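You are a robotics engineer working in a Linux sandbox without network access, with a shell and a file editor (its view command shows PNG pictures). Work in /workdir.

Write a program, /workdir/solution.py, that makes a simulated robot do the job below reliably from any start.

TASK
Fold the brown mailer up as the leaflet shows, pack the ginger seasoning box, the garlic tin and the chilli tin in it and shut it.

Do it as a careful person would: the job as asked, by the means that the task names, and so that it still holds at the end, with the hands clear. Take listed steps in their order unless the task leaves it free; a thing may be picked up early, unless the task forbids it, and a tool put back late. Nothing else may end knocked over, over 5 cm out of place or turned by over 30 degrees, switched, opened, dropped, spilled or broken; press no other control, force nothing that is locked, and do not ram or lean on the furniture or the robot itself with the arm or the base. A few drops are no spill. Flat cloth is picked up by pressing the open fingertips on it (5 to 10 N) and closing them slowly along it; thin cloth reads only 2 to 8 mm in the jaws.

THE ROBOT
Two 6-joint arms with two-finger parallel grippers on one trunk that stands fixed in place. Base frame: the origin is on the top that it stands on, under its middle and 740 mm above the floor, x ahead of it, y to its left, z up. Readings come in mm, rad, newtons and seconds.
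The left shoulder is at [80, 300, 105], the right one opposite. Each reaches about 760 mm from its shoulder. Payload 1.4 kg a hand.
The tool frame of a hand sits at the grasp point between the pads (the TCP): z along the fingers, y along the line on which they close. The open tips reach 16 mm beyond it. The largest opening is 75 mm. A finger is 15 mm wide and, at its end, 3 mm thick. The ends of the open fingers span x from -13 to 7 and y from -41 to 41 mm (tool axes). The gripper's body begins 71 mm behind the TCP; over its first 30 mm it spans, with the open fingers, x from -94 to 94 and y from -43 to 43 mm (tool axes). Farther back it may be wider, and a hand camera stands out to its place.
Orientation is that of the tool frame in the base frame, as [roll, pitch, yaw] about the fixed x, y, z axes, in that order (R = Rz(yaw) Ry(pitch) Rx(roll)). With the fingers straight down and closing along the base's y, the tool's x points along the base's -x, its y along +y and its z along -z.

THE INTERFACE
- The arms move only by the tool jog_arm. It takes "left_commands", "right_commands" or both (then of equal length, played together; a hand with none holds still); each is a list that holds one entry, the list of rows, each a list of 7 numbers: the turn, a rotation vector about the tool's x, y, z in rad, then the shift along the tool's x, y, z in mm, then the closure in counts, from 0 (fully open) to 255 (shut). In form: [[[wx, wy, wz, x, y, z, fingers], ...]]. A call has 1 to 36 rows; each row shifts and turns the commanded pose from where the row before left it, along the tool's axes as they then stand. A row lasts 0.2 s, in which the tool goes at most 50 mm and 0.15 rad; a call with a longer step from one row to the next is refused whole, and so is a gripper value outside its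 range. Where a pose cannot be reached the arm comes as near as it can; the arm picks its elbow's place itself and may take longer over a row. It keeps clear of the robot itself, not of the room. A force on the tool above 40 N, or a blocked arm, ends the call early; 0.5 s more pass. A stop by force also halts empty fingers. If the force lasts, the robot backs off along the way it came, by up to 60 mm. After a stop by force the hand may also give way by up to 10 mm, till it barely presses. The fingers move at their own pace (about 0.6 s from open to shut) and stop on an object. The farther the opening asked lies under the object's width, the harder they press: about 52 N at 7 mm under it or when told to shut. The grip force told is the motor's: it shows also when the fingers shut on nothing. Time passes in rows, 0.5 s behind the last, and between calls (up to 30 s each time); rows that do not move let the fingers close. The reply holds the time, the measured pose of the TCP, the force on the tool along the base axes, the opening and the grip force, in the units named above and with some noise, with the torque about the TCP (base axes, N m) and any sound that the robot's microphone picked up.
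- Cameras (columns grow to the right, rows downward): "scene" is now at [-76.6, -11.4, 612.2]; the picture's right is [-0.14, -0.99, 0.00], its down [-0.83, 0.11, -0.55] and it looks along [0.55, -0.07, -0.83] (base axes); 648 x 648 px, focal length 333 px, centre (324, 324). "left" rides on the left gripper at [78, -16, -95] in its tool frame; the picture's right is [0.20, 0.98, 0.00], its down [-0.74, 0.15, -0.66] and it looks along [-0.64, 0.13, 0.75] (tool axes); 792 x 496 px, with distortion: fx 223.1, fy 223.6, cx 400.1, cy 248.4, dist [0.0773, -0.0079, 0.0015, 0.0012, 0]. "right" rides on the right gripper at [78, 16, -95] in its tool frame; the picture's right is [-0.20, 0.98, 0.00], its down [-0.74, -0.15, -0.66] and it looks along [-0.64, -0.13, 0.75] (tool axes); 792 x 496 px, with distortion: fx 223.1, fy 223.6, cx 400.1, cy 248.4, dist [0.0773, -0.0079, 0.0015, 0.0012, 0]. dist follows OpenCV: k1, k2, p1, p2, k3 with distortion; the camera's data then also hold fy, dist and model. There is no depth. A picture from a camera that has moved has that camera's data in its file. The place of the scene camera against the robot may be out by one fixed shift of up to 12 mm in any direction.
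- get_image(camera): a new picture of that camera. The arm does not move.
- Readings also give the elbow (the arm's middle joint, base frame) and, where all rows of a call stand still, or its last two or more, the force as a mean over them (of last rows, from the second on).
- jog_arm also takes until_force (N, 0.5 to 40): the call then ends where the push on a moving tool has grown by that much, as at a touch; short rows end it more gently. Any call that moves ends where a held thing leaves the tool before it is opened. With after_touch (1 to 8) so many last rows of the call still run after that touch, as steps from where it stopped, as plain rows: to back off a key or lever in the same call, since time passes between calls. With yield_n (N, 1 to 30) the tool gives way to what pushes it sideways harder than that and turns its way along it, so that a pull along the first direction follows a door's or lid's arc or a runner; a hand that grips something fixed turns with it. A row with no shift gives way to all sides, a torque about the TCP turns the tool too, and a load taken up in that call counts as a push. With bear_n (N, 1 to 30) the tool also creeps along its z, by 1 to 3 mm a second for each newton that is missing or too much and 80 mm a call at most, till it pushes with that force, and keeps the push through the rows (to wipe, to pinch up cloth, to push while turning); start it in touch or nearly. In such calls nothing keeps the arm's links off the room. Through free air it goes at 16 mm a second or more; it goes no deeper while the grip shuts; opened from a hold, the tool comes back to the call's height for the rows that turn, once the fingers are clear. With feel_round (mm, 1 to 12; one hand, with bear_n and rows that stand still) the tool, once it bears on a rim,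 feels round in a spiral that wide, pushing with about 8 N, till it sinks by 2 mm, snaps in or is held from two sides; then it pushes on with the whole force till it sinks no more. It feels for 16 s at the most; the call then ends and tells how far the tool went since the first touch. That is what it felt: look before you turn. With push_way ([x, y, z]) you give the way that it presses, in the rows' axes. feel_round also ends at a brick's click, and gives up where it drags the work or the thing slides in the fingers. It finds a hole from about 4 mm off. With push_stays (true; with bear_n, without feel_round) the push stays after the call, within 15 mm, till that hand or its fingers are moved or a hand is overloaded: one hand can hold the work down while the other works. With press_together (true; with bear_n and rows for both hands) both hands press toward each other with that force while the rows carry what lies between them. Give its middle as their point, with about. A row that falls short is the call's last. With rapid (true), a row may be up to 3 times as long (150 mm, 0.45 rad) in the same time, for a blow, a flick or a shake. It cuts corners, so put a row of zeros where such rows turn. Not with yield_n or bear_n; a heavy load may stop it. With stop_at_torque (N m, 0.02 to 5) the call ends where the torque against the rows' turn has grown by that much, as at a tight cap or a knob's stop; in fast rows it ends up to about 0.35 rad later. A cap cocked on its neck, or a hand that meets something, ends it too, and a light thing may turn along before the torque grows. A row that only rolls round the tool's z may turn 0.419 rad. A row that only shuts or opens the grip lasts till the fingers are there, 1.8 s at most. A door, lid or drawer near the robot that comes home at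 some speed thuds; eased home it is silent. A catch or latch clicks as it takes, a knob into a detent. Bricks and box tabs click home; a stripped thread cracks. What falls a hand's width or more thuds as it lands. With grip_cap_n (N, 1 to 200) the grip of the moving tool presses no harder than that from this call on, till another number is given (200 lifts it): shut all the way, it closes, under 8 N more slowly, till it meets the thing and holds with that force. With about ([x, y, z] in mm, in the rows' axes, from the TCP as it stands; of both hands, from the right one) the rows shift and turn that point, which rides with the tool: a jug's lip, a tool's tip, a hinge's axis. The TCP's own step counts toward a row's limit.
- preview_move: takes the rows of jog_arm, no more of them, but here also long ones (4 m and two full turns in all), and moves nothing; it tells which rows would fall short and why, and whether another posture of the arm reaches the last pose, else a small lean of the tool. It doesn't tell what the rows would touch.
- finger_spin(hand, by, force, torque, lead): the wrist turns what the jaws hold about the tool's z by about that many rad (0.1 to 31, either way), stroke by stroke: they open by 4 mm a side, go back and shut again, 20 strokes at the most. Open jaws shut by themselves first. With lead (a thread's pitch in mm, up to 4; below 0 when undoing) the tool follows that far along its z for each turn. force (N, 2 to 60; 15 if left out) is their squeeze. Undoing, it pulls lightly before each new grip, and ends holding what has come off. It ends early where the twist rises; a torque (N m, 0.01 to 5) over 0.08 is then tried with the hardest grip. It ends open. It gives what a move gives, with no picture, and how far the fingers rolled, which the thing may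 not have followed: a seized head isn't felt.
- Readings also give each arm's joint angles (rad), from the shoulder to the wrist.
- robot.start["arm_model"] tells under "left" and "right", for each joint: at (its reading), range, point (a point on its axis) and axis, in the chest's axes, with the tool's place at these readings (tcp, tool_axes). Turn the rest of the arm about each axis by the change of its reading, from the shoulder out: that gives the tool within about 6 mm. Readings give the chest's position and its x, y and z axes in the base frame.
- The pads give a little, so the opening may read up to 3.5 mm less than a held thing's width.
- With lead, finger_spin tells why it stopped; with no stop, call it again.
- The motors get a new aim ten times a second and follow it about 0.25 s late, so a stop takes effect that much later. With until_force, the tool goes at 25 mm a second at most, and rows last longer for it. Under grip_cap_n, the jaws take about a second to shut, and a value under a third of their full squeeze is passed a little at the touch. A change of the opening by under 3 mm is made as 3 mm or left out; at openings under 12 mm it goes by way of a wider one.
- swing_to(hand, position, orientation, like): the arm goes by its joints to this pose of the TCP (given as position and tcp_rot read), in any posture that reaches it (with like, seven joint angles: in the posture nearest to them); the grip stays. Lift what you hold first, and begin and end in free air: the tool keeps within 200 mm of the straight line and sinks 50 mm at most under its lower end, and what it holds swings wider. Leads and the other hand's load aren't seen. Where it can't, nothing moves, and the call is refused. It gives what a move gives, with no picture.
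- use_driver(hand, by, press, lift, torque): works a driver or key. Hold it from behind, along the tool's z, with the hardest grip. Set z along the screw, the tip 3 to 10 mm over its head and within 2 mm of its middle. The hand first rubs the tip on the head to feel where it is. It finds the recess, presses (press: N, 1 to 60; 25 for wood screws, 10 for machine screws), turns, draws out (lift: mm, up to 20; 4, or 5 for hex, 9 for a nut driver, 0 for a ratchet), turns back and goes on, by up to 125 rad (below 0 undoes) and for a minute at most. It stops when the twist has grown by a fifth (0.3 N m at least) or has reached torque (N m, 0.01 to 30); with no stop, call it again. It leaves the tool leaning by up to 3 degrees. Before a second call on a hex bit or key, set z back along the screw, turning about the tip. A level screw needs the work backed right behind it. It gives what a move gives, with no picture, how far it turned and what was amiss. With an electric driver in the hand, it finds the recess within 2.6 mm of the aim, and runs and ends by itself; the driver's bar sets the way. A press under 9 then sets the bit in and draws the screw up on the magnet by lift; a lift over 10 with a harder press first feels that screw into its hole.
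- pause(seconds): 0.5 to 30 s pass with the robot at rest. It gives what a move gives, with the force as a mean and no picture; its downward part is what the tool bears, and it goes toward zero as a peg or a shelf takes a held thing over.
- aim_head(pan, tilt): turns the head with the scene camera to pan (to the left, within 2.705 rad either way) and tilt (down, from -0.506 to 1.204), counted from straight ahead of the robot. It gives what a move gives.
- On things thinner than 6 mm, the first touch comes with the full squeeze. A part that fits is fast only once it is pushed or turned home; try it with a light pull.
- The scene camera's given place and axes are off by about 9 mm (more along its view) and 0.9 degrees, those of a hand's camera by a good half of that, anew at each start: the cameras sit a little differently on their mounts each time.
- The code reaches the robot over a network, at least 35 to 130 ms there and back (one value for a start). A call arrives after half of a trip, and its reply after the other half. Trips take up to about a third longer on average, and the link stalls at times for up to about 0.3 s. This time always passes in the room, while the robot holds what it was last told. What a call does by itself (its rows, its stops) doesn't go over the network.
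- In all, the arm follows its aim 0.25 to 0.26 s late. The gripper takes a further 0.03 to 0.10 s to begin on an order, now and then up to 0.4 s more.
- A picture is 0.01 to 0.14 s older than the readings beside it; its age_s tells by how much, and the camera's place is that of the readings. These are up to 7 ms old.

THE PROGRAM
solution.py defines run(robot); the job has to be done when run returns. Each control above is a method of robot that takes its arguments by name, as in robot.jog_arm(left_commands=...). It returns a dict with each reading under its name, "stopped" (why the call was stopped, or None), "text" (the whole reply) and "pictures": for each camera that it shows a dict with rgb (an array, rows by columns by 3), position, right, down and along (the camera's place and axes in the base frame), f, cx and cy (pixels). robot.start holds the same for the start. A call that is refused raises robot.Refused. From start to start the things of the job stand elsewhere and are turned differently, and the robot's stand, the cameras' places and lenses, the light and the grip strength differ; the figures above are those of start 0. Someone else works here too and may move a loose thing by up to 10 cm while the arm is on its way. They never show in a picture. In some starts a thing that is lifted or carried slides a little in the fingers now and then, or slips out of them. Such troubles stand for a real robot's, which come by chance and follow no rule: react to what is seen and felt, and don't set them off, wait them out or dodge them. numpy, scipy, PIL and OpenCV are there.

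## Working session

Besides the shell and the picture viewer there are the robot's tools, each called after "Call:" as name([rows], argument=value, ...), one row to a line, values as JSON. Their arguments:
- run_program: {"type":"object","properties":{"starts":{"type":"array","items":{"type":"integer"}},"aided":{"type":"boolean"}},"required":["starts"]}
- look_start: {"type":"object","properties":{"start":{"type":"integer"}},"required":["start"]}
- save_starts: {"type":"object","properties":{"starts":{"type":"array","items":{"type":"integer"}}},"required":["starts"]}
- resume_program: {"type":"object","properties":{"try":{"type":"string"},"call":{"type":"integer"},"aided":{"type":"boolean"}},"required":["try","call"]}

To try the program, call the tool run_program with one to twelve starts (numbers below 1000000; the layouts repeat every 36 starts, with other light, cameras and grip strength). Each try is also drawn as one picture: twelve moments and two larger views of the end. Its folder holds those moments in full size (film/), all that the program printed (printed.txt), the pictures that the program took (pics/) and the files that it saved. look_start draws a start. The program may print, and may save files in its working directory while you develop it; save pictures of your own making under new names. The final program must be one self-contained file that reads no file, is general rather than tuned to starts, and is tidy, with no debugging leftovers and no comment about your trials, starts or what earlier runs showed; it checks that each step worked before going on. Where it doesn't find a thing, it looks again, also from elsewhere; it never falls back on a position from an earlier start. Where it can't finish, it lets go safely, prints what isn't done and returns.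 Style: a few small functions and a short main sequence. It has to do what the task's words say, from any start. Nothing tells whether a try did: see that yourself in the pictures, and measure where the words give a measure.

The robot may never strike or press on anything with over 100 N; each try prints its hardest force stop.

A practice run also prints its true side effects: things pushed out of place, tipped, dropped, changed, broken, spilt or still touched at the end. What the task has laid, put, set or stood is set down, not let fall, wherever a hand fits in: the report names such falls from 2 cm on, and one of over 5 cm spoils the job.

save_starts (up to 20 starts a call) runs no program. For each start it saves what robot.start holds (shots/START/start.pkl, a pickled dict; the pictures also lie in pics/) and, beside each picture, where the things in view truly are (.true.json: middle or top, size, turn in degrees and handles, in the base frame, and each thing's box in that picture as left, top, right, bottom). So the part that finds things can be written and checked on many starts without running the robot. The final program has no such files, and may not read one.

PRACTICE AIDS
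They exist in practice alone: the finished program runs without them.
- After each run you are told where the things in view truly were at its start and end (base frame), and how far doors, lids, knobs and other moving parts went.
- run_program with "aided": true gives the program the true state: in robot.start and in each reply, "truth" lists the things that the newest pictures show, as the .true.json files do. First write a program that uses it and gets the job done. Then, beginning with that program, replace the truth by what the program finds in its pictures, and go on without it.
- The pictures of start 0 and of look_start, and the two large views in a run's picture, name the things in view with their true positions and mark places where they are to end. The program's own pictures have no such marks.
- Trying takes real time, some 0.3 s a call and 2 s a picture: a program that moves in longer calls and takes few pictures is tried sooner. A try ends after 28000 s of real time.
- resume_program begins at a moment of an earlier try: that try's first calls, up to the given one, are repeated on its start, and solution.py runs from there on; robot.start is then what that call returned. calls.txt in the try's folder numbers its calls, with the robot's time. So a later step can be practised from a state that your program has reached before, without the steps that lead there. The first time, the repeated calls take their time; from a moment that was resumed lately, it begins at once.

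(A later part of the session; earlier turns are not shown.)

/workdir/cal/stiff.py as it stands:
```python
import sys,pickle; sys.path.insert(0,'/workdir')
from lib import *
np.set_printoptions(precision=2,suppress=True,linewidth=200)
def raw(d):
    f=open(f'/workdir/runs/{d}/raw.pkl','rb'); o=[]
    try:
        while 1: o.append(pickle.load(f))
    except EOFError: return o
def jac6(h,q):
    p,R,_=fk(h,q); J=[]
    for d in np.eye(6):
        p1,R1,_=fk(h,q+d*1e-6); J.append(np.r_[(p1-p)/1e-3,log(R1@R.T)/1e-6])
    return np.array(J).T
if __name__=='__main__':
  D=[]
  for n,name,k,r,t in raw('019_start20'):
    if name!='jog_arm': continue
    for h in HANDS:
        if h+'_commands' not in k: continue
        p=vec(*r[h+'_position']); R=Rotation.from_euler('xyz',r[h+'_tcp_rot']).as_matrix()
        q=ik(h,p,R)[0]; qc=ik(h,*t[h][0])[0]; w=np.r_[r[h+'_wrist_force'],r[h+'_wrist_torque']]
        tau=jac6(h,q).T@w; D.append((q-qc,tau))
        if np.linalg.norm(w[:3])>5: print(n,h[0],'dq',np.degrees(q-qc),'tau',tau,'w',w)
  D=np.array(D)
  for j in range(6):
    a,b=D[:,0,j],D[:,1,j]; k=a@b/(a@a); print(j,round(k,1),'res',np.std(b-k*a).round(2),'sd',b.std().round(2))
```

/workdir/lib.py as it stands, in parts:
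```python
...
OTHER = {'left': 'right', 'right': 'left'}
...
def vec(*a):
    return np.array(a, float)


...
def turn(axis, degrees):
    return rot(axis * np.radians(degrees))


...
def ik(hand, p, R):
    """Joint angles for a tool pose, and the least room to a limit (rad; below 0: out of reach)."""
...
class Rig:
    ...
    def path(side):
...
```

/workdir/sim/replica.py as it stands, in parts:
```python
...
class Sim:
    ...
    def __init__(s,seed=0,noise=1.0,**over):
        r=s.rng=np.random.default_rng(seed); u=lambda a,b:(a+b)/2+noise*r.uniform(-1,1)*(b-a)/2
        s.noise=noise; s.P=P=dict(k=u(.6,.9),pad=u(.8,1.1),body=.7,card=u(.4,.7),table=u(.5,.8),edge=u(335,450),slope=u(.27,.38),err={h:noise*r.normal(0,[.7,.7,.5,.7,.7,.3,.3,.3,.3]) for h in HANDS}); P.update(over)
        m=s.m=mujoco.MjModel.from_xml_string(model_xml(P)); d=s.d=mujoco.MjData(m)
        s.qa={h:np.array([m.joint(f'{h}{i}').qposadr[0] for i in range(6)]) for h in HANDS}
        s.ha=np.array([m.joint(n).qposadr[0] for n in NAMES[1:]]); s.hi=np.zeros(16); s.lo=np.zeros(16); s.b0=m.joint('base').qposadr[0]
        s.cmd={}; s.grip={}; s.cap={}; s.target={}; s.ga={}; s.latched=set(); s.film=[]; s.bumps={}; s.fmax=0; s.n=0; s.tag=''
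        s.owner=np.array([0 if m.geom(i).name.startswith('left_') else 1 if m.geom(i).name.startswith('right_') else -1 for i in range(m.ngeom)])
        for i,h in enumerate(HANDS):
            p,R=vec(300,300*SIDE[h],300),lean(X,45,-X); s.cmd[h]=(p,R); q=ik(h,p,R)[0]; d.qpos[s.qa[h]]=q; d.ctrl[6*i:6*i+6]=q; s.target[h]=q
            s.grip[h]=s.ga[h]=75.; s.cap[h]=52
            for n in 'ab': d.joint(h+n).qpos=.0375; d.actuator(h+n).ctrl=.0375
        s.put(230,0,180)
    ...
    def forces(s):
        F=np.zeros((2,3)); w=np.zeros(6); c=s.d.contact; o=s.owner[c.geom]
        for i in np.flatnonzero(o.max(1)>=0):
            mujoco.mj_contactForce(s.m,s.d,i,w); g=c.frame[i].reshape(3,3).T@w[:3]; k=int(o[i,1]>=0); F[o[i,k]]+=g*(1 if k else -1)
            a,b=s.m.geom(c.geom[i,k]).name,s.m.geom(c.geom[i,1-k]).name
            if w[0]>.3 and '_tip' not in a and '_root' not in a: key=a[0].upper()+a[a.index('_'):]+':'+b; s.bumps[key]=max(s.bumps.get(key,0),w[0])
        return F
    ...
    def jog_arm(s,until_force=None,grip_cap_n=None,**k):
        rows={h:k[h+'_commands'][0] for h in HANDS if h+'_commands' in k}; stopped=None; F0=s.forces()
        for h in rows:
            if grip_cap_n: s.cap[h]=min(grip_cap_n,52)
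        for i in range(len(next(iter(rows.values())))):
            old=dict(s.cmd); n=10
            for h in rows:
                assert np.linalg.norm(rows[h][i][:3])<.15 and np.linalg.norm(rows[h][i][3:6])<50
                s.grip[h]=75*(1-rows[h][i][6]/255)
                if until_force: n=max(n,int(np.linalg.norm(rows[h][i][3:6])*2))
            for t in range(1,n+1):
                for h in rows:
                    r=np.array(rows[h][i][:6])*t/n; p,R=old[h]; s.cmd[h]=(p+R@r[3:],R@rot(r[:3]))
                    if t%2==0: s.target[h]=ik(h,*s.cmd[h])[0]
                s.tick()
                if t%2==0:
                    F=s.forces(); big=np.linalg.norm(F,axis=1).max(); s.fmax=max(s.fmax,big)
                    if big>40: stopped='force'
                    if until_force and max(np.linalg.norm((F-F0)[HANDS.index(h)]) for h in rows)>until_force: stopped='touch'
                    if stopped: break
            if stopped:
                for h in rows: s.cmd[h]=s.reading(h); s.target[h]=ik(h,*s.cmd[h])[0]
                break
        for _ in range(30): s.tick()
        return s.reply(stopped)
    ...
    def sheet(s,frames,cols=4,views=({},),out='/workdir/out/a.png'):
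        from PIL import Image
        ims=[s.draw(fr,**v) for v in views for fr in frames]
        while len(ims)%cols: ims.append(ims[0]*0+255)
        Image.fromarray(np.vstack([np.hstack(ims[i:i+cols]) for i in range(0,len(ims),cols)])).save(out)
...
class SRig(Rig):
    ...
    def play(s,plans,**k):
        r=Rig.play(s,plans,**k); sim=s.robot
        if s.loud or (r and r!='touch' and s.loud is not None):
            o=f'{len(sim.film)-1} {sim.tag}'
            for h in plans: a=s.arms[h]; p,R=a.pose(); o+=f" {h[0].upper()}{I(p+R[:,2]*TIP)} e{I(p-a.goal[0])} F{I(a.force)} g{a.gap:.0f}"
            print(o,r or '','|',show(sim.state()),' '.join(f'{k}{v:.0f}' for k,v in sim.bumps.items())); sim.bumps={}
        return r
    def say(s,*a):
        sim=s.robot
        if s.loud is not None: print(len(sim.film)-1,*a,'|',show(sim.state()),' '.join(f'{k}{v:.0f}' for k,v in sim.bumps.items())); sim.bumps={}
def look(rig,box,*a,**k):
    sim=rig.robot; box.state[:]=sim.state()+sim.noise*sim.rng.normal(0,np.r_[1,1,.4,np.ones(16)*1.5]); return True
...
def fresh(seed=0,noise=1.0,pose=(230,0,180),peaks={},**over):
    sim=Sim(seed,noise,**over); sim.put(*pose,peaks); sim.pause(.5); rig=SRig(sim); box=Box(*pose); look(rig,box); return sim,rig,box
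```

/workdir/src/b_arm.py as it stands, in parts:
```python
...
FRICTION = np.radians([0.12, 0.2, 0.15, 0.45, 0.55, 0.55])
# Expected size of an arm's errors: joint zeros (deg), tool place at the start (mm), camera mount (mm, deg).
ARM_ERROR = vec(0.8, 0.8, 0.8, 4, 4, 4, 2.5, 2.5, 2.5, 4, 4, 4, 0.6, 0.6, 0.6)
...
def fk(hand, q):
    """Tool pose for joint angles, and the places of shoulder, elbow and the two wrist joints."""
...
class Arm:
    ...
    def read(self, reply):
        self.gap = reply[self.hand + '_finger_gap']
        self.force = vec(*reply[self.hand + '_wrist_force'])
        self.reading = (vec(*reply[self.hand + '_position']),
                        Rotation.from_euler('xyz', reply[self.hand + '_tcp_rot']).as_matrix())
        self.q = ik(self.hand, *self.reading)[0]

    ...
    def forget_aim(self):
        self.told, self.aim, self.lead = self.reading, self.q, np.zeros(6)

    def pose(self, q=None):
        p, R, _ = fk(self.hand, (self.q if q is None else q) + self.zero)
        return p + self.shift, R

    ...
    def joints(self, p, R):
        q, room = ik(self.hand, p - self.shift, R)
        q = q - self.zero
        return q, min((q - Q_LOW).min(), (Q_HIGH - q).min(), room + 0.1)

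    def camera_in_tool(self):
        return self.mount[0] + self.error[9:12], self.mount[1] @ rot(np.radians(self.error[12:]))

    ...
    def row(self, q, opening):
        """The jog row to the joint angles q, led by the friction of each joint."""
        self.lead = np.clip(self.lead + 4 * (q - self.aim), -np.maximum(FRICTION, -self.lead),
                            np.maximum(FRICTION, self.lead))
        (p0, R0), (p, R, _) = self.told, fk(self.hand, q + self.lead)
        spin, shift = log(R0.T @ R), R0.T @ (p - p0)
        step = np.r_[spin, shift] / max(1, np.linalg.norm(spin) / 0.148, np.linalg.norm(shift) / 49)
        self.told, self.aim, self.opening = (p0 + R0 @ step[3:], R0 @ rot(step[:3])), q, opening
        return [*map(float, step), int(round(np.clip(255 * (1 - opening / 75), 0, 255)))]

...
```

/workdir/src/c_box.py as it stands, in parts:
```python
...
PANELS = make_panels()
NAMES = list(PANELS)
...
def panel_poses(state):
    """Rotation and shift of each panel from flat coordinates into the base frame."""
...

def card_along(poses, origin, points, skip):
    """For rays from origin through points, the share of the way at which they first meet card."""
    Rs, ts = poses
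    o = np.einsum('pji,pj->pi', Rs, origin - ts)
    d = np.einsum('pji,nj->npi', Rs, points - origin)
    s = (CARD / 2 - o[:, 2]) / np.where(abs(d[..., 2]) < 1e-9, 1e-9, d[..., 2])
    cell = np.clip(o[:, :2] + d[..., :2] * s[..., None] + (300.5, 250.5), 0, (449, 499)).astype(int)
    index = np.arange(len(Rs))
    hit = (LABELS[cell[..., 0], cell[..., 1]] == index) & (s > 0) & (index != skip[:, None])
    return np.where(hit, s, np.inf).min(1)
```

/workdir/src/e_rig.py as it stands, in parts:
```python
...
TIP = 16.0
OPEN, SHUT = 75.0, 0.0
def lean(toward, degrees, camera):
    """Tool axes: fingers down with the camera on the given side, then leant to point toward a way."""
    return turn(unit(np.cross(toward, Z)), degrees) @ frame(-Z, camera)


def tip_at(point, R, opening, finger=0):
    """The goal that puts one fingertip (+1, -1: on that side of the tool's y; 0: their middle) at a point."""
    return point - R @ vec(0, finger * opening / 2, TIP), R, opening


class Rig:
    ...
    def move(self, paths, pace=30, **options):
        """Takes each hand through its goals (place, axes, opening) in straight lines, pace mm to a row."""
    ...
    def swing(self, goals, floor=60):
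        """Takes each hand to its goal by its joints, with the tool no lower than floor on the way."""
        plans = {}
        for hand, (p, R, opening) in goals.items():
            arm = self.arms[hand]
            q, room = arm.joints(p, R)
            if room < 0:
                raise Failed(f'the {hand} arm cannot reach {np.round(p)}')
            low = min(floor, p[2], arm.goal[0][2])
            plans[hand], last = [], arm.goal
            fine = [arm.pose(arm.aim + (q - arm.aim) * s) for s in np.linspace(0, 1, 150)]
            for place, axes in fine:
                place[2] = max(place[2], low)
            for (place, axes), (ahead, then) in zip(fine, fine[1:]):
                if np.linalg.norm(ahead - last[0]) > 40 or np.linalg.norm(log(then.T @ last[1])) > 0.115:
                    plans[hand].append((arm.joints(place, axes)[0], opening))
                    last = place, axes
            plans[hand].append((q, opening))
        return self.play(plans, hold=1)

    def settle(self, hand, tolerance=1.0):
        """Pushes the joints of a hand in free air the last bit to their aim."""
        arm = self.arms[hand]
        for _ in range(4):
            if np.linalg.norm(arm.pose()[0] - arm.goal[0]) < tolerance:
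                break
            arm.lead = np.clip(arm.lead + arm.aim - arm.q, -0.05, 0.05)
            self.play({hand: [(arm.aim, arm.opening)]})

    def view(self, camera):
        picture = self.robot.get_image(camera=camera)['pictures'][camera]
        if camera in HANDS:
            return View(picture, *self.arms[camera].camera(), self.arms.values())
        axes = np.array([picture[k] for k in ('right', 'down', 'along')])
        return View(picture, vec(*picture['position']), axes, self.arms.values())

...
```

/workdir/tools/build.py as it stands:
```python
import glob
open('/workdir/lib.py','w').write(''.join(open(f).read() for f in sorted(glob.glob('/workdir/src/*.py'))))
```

View /workdir/out/a.png

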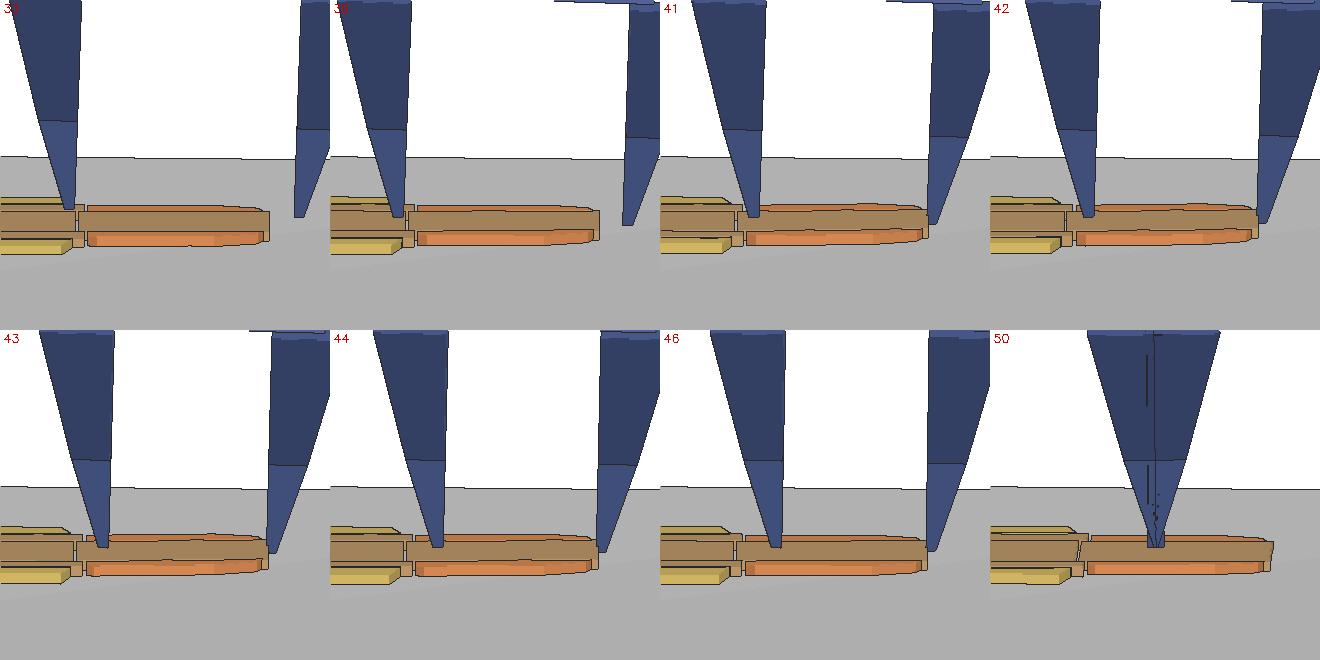

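```bash
cd /workdir && cat > cal/settle.py <<'E'
from stiff import *
np.set_printoptions(precision=2,suppress=True,linewidth=200,sign=' ',floatmode='fixed')
last={}
for n,name,k,r,t in raw('020_start20')[:34]:
    h='left'
    if name!='jog_arm' or h+'_commands' not in k: continue
    p=vec(*r[h+'_position']); R=Rotation.from_euler('xyz',r[h+'_tcp_rot']).as_matrix()
    q=ik(h,p,R)[0]; qc=ik(h,*t[h][0])[0]
    if h in last: print(n,len(k[h+'_commands'][0]),'dcmd',np.degrees(qc-last[h][1]),'dq',np.degrees(q-last[h][0]),'q-cmd',np.degrees(q-qc))
    last[h]=q,qc
E
cd cal && python3 settle.py
```

```text
96 3 dcmd [  0.00   3.49  11.92 -15.42   0.00  -0.00] dq [  0.01   3.40  11.84 -14.19  -0.05   0.00] q-cmd [-0.25 -0.26 -0.20  1.46 -0.47  0.78]
97 1 dcmd [ 0.13  0.06  0.05 -1.01 -0.08 -0.23] dq [ 0.08  0.51 -0.08 -1.59  0.00 -0.31] q-cmd [-0.29  0.20 -0.32  0.88 -0.38  0.70]
98 1 dcmd [ 0.04 -0.45  0.12  0.58 -0.08  0.08] dq [ 0.22 -0.23  0.15 -0.30  0.03 -0.30] q-cmd [-0.12  0.42 -0.29 -0.01 -0.26  0.32]
99 1 dcmd [-0.17 -0.22 -0.03  0.89 -0.12  0.38] dq [-0.13 -0.27  0.03  0.48  0.03  0.10] q-cmd [-0.08  0.37 -0.23 -0.42 -0.12  0.04]
100 9 dcmd [-3.11  2.26 -2.64  0.99  0.00 -3.10] dq [-3.18  1.99 -2.84  1.36  0.34 -2.50] q-cmd [-0.14  0.09 -0.43 -0.05  0.22  0.65]
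101 4 dcmd [ 0.47 -0.58  0.42  0.06  0.00  1.13] dq [ 0.27 -0.44  0.47 -0.14 -0.04  0.10] q-cmd [-0.34  0.23 -0.38 -0.25  0.18 -0.38]
102 13 dcmd [ 20.83 -10.73   3.23   4.06  27.62  20.27] dq [ 20.86 -10.79   3.72   3.52  27.02  19.93] q-cmd [-0.31  0.17  0.11 -0.78 -0.42 -0.72]
103 6 dcmd [-18.40   6.16 -13.36  10.74 -28.43 -18.49] dq [-18.42   5.89 -13.56  11.16 -27.61 -17.43] q-cmd [-0.33 -0.09 -0.09 -0.37  0.40  0.35]
104 3 dcmd [  0.00   3.49  12.22 -16.32   0.00  -0.00] dq [  0.18   3.34  11.94 -14.39  -0.11   0.18] q-cmd [-0.15 -0.24 -0.37  1.56  0.29  0.53]
105 1 dcmd [ 0.27  0.04  0.22 -1.11  0.26  0.02] dq [-0.04  0.36  0.17 -2.05  0.01  0.03] q-cmd [-0.45  0.08 -0.42  0.62  0.04  0.53]
106 1 dcmd [ 0.31 -0.32  0.05  0.94  0.25 -0.00] dq [ 0.45 -0.12  0.14 -0.03  0.05 -0.06] q-cmd [-0.31  0.27 -0.33 -0.36 -0.15  0.47]
107 1 dcmd [-0.15 -0.19 -0.09  0.98  0.20  0.06] dq [-0.09 -0.15  0.06  0.79  0.07 -0.09] q-cmd [-0.25  0.31 -0.18 -0.55 -0.28  0.32]
108 8 dcmd [-3.18  2.03 -2.57  0.61  0.00 -2.83] dq [-3.29  1.81 -2.87  1.09  0.46 -2.84] q-cmd [-0.36  0.09 -0.47 -0.07  0.18  0.31]
109 13 dcmd [ 24.00  -2.13  17.53 -19.21  45.31  23.54] dq [ 24.03  -2.50  17.56 -18.69  44.76  22.54] q-cmd [-0.34 -0.29 -0.44  0.45 -0.37 -0.68]
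110 11 dcmd [ -3.97  -9.19 -14.70  23.84 -19.33  -3.43] dq [ -4.02  -8.70 -14.39  22.96 -19.88  -3.61] q-cmd [-0.39  0.21 -0.13 -0.43 -0.92 -0.86]
111 6 dcmd [-17.83   6.07 -12.43  10.22 -26.68 -17.91] dq [-17.62   5.85 -12.48  10.17 -25.35 -16.33] q-cmd [-0.19 -0.01 -0.18 -0.48  0.41  0.72]
112 3 dcmd [  0.00   3.51  12.22 -16.33   0.00  -0.00] dq [  0.04   3.52  11.56 -13.89  -0.06   0.04] q-cmd [-0.14 -0.00 -0.85  1.96  0.35  0.76]
113 1 dcmd [ 0.26 -0.20  0.70 -1.51  0.20 -0.21] dq [ 0.32 -0.01  1.22 -2.70  0.07 -0.19] q-cmd [-0.09  0.18 -0.33  0.77  0.22  0.78]
114 1 dcmd [-0.06 -0.19 -0.52  1.19  0.13 -0.02] dq [-0.04 -0.14 -0.25 -0.07  0.08  0.08] q-cmd [-0.07  0.24 -0.06 -0.49  0.16  0.88]
115 1 dcmd [-0.02 -0.05 -0.27  1.26  0.06 -0.10] dq [-0.09  0.08 -0.49  1.26  0.00 -0.39] q-cmd [-0.15  0.37 -0.27 -0.49  0.11  0.60]
116 9 dcmd [-3.30  2.26 -2.64  0.61  0.00 -3.11] dq [-3.36  1.67 -2.43  0.95  0.21 -2.96] q-cmd [-0.21 -0.22 -0.06 -0.15  0.32  0.74]
117 4 dcmd [ 0.46 -0.58  0.42  0.06 -0.00  1.12] dq [ 0.37 -0.10  0.16 -0.06  0.00  0.14] q-cmd [-0.31  0.26 -0.32 -0.26  0.33 -0.24]
118 13 dcmd [ 23.30 -10.80   5.02   2.85  31.42  23.12] dq [ 23.30 -10.65   5.22   2.51  30.52  22.78] q-cmd [-0.31  0.40 -0.13 -0.60 -0.57 -0.58]
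119 6 dcmd [-20.49   6.20 -15.11  11.91 -31.80 -20.64] dq [-20.59   6.08 -15.48  12.27 -30.80 -19.56] q-cmd [-0.41  0.29 -0.49 -0.24  0.44  0.50]
120 3 dcmd [  0.00   3.50  12.22 -16.32  -0.00  -0.00] dq [  0.29   2.97  12.44 -14.58  -0.25   0.17] q-cmd [-0.12 -0.24 -0.27  1.50  0.18  0.67]
121 1 dcmd [ 0.24  0.04  0.12 -1.05  0.37 -0.12] dq [ 0.16  0.26  0.24 -2.05  0.05 -0.23] q-cmd [-0.20 -0.01 -0.16  0.50 -0.13  0.56]
122 1 dcmd [ 0.08 -0.22 -0.12  1.00  0.32  0.11] dq [-0.02  0.03 -0.06  0.03 -0.00 -0.02] q-cmd [-0.30  0.24 -0.10 -0.46 -0.45  0.42]
123 1 dcmd [ 0.10 -0.25 -0.06  0.96  0.32  0.14] dq [ 0.04 -0.17  0.02  0.86  0.08  0.04] q-cmd [-0.36  0.31 -0.02 -0.57 -0.69  0.32]
124 9 dcmd [-3.32  2.12 -2.50  0.57  0.00 -3.02] dq [-3.19  1.90 -2.98  1.29  0.78 -2.91] q-cmd [-0.23  0.10 -0.51  0.16  0.09  0.44]
125 13 dcmd [ 23.96  -2.51  18.06 -19.94  44.97  23.26] dq [ 23.94  -2.70  17.99 -19.50  44.74  22.25] q-cmd [-0.25 -0.10 -0.58  0.59 -0.15 -0.56]
126 9 dcmd [ -2.37  -8.99 -14.00  23.72 -17.15  -1.61] dq [ -2.43  -8.70 -13.40  22.58 -17.69  -1.62] q-cmd [-0.32  0.19  0.02 -0.55 -0.69 -0.58]
127 6 dcmd [-22.09   7.99 -19.61  15.27 -28.83 -21.15] dq [-22.17   7.68 -19.66  15.27 -27.72 -19.86] q-cmd [-0.39 -0.12 -0.03 -0.55  0.42  0.72]
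```

```bash
cd /workdir && python3 - <<'E'
s=open('src/b_arm.py').read()
s=s.replace("# Expected size of an arm's","STIFFNESS = vec(250, 330, 330, 16, 15, 9) * 1000\nSAG = 0.2\n# Expected size of an arm's")
s=s.replace("self.told, self.aim, self.lead = self.reading, self.q, np.zeros(6)","self.told, self.aim = self.reading, self.q\n        self.lead, self.trim = np.zeros(6), np.zeros(6)")
s=s.replace('''        self.lead = np.clip(self.lead + 4 * (q - self.aim), -np.maximum(FRICTION, -self.lead),
                            np.maximum(FRICTION, self.lead))
        (p0, R0), (p, R, _) = self.told, fk(self.hand, q + self.lead)
''','''        self.lead = np.clip(self.lead + 4 * (q - self.aim), -FRICTION, FRICTION)
        (p0, R0), (p, R, _) = self.told, fk(self.hand, q + self.lead + self.trim)
''')
s=s.replace('''    def camera_in_tool(self):''','''    def pressing(self, goal, force, point):
        """What to ask of the soft joints so that the hand stays at a goal while it pushes at a point."""
        p, R, opening = goal
        q, lever = self.joints(p, R)[0], R.T @ (point - p)
        moved = np.array([a + A @ lever for a, A in map(self.pose, q + 1e-4 * np.eye(6))])
        p, R = self.pose(q + (moved - point) @ force * 1e4 / STIFFNESS)
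        return p + SAG * force[2] * Z, R, opening

    def camera_in_tool(self):''')
open('src/b_arm.py','w').write(s)

s=open('src/e_rig.py').read()
s=s.replace('''            low = min(floor,''','''            arm.trim = arm.trim / 2
            low = min(floor,''')
a=s.index('    def settle('); b=s.index('    def view(')
s=s[:a]+'''    def reach(self, hand, goals, tolerance, pace=30):
        """Moves a hand through free air, and pushes its joints the last bit to their aim."""
        arm = self.arms[hand]
        self.move({hand: goals}, pace, hold=2)
        for _ in range(3):
            (p, R), (aim, axes, _) = arm.pose(), arm.goal
            if np.linalg.norm(p - aim + TIP * (R - axes)[:, 2]) < tolerance:
                break
            arm.trim = np.clip(arm.trim + 0.8 * (arm.aim - arm.q), -0.03, 0.03)
            self.play({hand: [(arm.aim, arm.opening)]}, hold=1)

'''+s[b:]
open('src/e_rig.py','w').write(s)

s=open('src/c_box.py').read()
s=s.replace('''def card_along(''','''class Crease:
    """A place on the crease of a panel, as the box now stands; along counts in flat u or v."""

    def __init__(self, box, name, along):
        parent, point, way, _ = PANELS[name]
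        R, t = (part[NAMES.index(parent)] for part in panel_poses(box.state))
        self.point = t + R @ (point + along * abs(vec(way[1], way[0], 0)))
        self.way, self.up, self.angle = R @ way, R[:, 2], box[name]
        self.axis = np.cross(self.way, self.up)

    def at(self, radius, angle, inward=0):
        """The point at a radius on the panel bent to an angle, or so many mm off it."""
        return self.point + turn(self.axis, angle) @ (radius * self.way + inward * self.up)


def card_along(''')
open('src/c_box.py','w').write(s)

s=open('sim/replica.py').read()
s=s.replace("s.cap[h]=min(grip_cap_n,52)","s.cap[h]=min(grip_cap_n,52)*s.P['grip']").replace("s.cap[h]=52","s.cap[h]=52*P['grip']").replace("P=dict(k=","P=dict(grip=u(.55,.7),k=")
s=s.replace("F=s.forces(); big=","F=s.F=.5*s.F+.5*s.forces(); big=").replace("F0=s.forces()","F0=s.F=s.forces()")
open('sim/replica.py','w').write(s)
E
cat > src/f_skills.py <<'E'
# ---------------------------------------------------------------- handling

WALL = 63.5


def backed(goal, by, way=None):
    """The same goal, drawn back along the fingers (or shifted along a way)."""
    p, R, opening = goal
    return p + by * (-R[:, 2] if way is None else way), R, opening


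def room_for(arm, goals):
    return min(arm.joints(p, R)[1] for p, R, _ in goals)


def corner(R):
    """How far the middle of a leaning fingertip lies above its lower corner."""
    return 7 * abs(R[2, 0]) * Z


def level_hand(arm, crease, lean_in):
    """Tool axes, fingers down and closing across a crease, from which the arm can best lean over it."""
    def room(R):
        return room_for(arm, [tip_at(crease.point, turn(crease.axis, a) @ R, OPEN, -np.sign(R[:, 1] @ crease.way))
                              for a in (0, lean_in)])

    options = [lean(-side, tilt, side) for tilt in (0, 10, 20) for side in (crease.axis, -crease.axis)]
    return max(options, key=lambda R: min(room(R), 0.15))


def lever(rig, hand, crease, R, lean_in=46, inset=-2):
    """One fingertip presses into the crease, the other shuts on the flap's edge, and the hand leans in."""
    arm, inner, pivot = rig.arms[hand], -np.sign(R[:, 1] @ crease.way), crease.at(inset, 0, 1.5) + corner(R)

    def on_pivot(angle, opening, up=0):
        return tip_at(pivot + up * Z, turn(crease.axis, angle) @ R, opening, inner)

    def pressing(angle, gap, opening):
        return *arm.pressing(on_pivot(angle, gap), -18 * Z, pivot)[:2], opening

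    wide = min(WALL * np.cos(np.radians(crease.angle)) + 8 - inset, OPEN)
    rig.swing({hand: on_pivot(-2, wide, 70)})
    rig.reach(hand, [on_pivot(-2, wide, 4)], 1.5)
    rig.move({hand: [on_pivot(-2, wide), pressing(-2, wide, wide)]}, 5)
    rig.play({hand: [(arm.aim, SHUT)]}, hold=4, grip_cap_n=22)
    gap = arm.gap
    lean_in *= gap > 15
    rig.move({hand: [pressing(a, gap, SHUT) for a in np.linspace(0, lean_in, 6)[1:]]}, 20)
    arm.opening = wide = min(gap + 12, OPEN)
    rig.move({hand: [on_pivot(lean_in, wide, 3), on_pivot(lean_in / 2, OPEN, 12), on_pivot(0, OPEN, 80)]},
             grip_cap_n=200)


def pinch(rig, hand, crease, R, height=9):
    """Shuts the jaws from above on a steep flap, which brings it upright."""
    reach, grip = WALL * np.cos(np.radians(crease.angle)), crease.at(height, 90) + corner(R)
    goal = tip_at(grip + (min(reach, 0) - 7) * crease.way, R, min(abs(reach) + 20, OPEN),
                  -np.sign(R[:, 1] @ crease.way))
    rig.swing({hand: backed(goal, 70)})
    rig.reach(hand, [goal], 4)
    rig.move({hand: [tip_at(grip, R, SHUT)]}, 4, hold=2)


def overfold(rig, box, wall, side, peak=166):
    """One hand pinches a wall's ear and leans the wall in; the other presses it on down."""
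    hand = 'right' if side > 0 else 'left'
    other, out = OTHER[hand], box.way(0, side, 0)
    ear, face = Crease(box, wall, 118 * side), Crease(box, wall, -50 * side)
    R, S = lean(-out, 25, -out), lean(out, 25, -out)

    def on_ear(angle, opening):
        A = turn(ear.axis, angle - 90)
        return tip_at(ear.at(20, angle) + A @ corner(R), A @ R, opening)

    def on_face(angle, radius=45):
        return tip_at(face.at(radius, angle, -4) + corner(S), S, SHUT)

    pinch(rig, hand, ear, R, 20)
    rig.move({hand: [on_ear(a, SHUT) for a in (104, 118, 132)]}, 20)
    rig.swing({other: backed(on_face(110), 70, Z)})
    rig.reach(other, [on_face(122)], 4)
    rig.move({other: [on_face(134)]}, 10)
    rig.move({hand: [on_ear(134, 14), backed(on_ear(134, 14), 75), backed(on_ear(100, 14), 110)]})
    rig.move({other: [on_face(a) for a in np.linspace(134, peak, 4)[1:]]}, 10, hold=1)
    rig.move({other: [on_face(a) for a in (150, 135, 120)] + [backed(on_face(120, 50), -70, face.way * -1),
                                                              backed(on_face(60, 120), 0)]}, 20)
E
python3 tools/build.py; cat > /tmp/t1.py <<'E'
import sys,time; sys.path.insert(0,'/workdir/sim')
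from replica import *
t=time.time(); sim,rig,box=fresh(0,0,(246,115,15),edge=375); rig.loud=False
for i in range(3):
    c=Crease(box,'front',45); lever(rig,'left',c,level_hand(rig.arms['left'],c,46)); look(rig,box); rig.say('lever',sim.hi[0])
sim,rig,box=fresh(0,0,(230,0,180),{'front':90},edge=375); rig.loud=True
for i in range(3):
    out=box.way(0,1,0); c=Crease(box,'back',122); lever(rig,'right',c,lean(-out,20,-out),44,5); look(rig,box); rig.say('lever',sim.hi[1]); rig.loud=False
rig.loud=True
overfold(rig,box,'back',1)
print(sim.d.time,time.time()-t); n=len(sim.film); sim.sheet(np.linspace(20,n-1,16).astype(int),views=[dict(az=-110,el=15)])
E
python3 /tmp/t1.py
```

```text
86 lever 37.938350264949506 | (243,115,15) fr=3 
148 lever 50.00880273513202 | (242,114,16) fr=11 
210 lever 71.87583015268899 | (241,114,16) fr=26 
24  R(325,-121,74) e(0,1,0) F(0,0,0) g66  | (230,0,180) fr=36 
32  R(324,-120,9) e(0,2,0) F(0,0,0) g66  | (230,0,180) fr=35 
37  R(325,-121,8) e(0,1,-1) F(0,0,0) g66  | (230,0,180) fr=35 
50  R(325,-123,0) e(-1,19,18) F(0,-1,22) g66  | (230,0,180) fr=35 
58  R(324,-123,0) e(-2,19,18) F(-2,-2,24) g42  | (230,-1,180) fr=35 
74  R(302,-133,3) e(34,17,36) F(2,1,12) g0  | (230,-5,180) fr=35 
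90  R(329,-123,85) e(0,-1,0) F(0,0,0) g74  | (228,-1,180) fr=35 
90 lever 0.5414865759786219 | (228,-1,180) fr=35 
129  R(313,-125,4) e(0,0,0) F(-2,-4,10) g0 force | (229,-1,181) fr=35 
151 lever 0.5912124684470647 | (225,3,179) fr=35 
199  R(313,-124,4) e(0,0,0) F(-2,-4,9) g0 force | (226,2,180) fr=34 
221 lever 1.2483815779894585 | (221,7,179) fr=35 
226  R(308,-141,85) e(3,1,-3) F(0,0,0) g74  | (221,7,179) fr=35 
234  R(309,-113,20) e(4,-1,-4) F(0,0,0) g74  | (221,7,179) fr=35 
239  R(308,-113,22) e(2,0,-3) F(0,0,0) g74  | (221,7,179) fr=35 
254  R(276,-112,23) e(2,0,-1) F(0,0,0) g0  | (221,7,179) fr=35 
272  R(261,-111,14) e(1,1,-4) F(0,0,0) g0  | (221,7,179) fr=35 
291  L(267,56,118) e(0,-1,0) F(0,0,0) g0  | (221,7,179) fr=35 
299  L(259,57,44) e(0,1,-1) F(0,0,0) g0  | (221,7,179) fr=35 
303  L(251,57,40) e(1,1,0) F(0,0,0) g0  | (221,7,179) fr=35 Traceback (most recent call last):
  File "/tmp/t1.py", line 10, in <module>
    overfold(rig,box,'back',1)
    ~~~~~~~~^^^^^^^^^^^^^^^^^^
  File "/workdir/lib.py", line 755, in overfold
    rig.move({hand: [on_ear(134, 14), backed(on_ear(134, 14), 75), backed(on_ear(100, 14), 110)]})
    ~~~~~~~~^^^^^^^^^^^^^^^^^^^^^^^^^^^^^^^^^^^^^^^^^^^^^^^^^^^^^^^^^^^^^^^^^^^^^^^^^^^^^^^^^^^^^^
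  File "/workdir/lib.py", line 561, in move
    raise Failed(f'the {hand} arm cannot reach {np.round(p + shift * s)}')
lib.Failed: the right arm cannot reach [ 248. -118.   28.]
```

```bash
cd /workdir; ls -la . src sim tools; wc -l src/*.py sim/*.py
```

```text
.:
total 124
drwxr-xr-x 13 agent agent  4096 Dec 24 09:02 .
drwxr-xr-x 22 root  root   4096 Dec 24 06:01 ..
drwx------  3 agent agent  4096 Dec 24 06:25 .config
drwxr-xr-x  2 agent agent  4096 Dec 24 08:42 __pycache__
drwxr-xr-x  2 agent agent  4096 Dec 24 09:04 cal
-rw-r--r--  1 agent agent  2452 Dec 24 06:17 core.py
-rw-r--r--  1 agent agent  5089 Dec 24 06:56 dev.py
-rw-r--r--  1 agent agent 34947 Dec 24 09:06 lib.py
-rw-r--r--  1 agent agent   809 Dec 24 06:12 lib0.py
drwxr-xr-x  2 agent agent  4096 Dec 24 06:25 out
drwxr-xr-x  2 agent agent  4096 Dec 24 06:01 pics
drwxr-xr-x 42 agent agent  4096 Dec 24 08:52 runs
drwxr-xr-x 38 agent agent  4096 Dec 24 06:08 shots
drwxr-xr-x  2 agent agent  4096 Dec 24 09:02 sim
-rw-r--r--  1 agent agent  2459 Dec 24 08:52 solution.py
-rw-r--r--  1 agent agent  4986 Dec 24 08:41 spy.py
drwxr-xr-x  2 agent agent  4096 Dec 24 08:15 src
drwxr-xr-x  3 agent agent  4096 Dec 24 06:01 start0
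drwxr-xr-x  2 agent agent  4096 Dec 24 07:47 tools

sim:
total 24
drwxr-xr-x  2 agent agent  4096 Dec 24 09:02 .
drwxr-xr-x 13 agent agent  4096 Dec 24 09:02 ..
-rw-r--r--  1 agent agent 14309 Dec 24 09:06 replica.py

src:
total 60
drwxr-xr-x  2 agent agent 4096 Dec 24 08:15 .
drwxr-xr-x 13 agent agent 4096 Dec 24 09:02 ..
-rw-r--r--  1 agent agent 1505 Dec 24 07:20 a_geometry.py
-rw-r--r--  1 agent agent 5784 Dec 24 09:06 b_arm.py
-rw-r--r--  1 agent agent 6548 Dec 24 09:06 c_box.py
-rw-r--r--  1 agent agent 8960 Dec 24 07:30 d_view.py
-rw-r--r--  1 agent agent 8213 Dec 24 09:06 e_rig.py
-rw-r--r--  1 agent agent 3871 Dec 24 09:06 f_skills.py
-rw-r--r--  1 agent agent   66 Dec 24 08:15 z_dev.py

tools:
total 44
drwxr-xr-x  2 agent agent 4096 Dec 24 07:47 .
drwxr-xr-x 13 agent agent 4096 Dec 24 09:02 ..
-rw-r--r--  1 agent agent  119 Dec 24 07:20 build.py
-rw-r--r--  1 agent agent 1156 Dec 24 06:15 cam.py
-rw-r--r--  1 agent agent  472 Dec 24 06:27 crop.py
-rw-r--r--  1 agent agent 1993 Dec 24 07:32 dry.py
-rw-r--r--  1 agent agent  837 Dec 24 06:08 m1.py
-rw-r--r--  1 agent agent  831 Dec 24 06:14 mont.py
-rw-r--r--  1 agent agent 1148 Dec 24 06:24 side.py
-rw-r--r--  1 agent agent  808 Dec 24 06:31 top.py
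-rw-r--r--  1 agent agent 1868 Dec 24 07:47 v.py
   60 src/a_geometry.py
  131 src/b_arm.py
  145 src/c_box.py
  167 src/d_view.py
  169 src/e_rig.py
   86 src/f_skills.py
    2 src/z_dev.py
  187 sim/replica.py
  947 total
```

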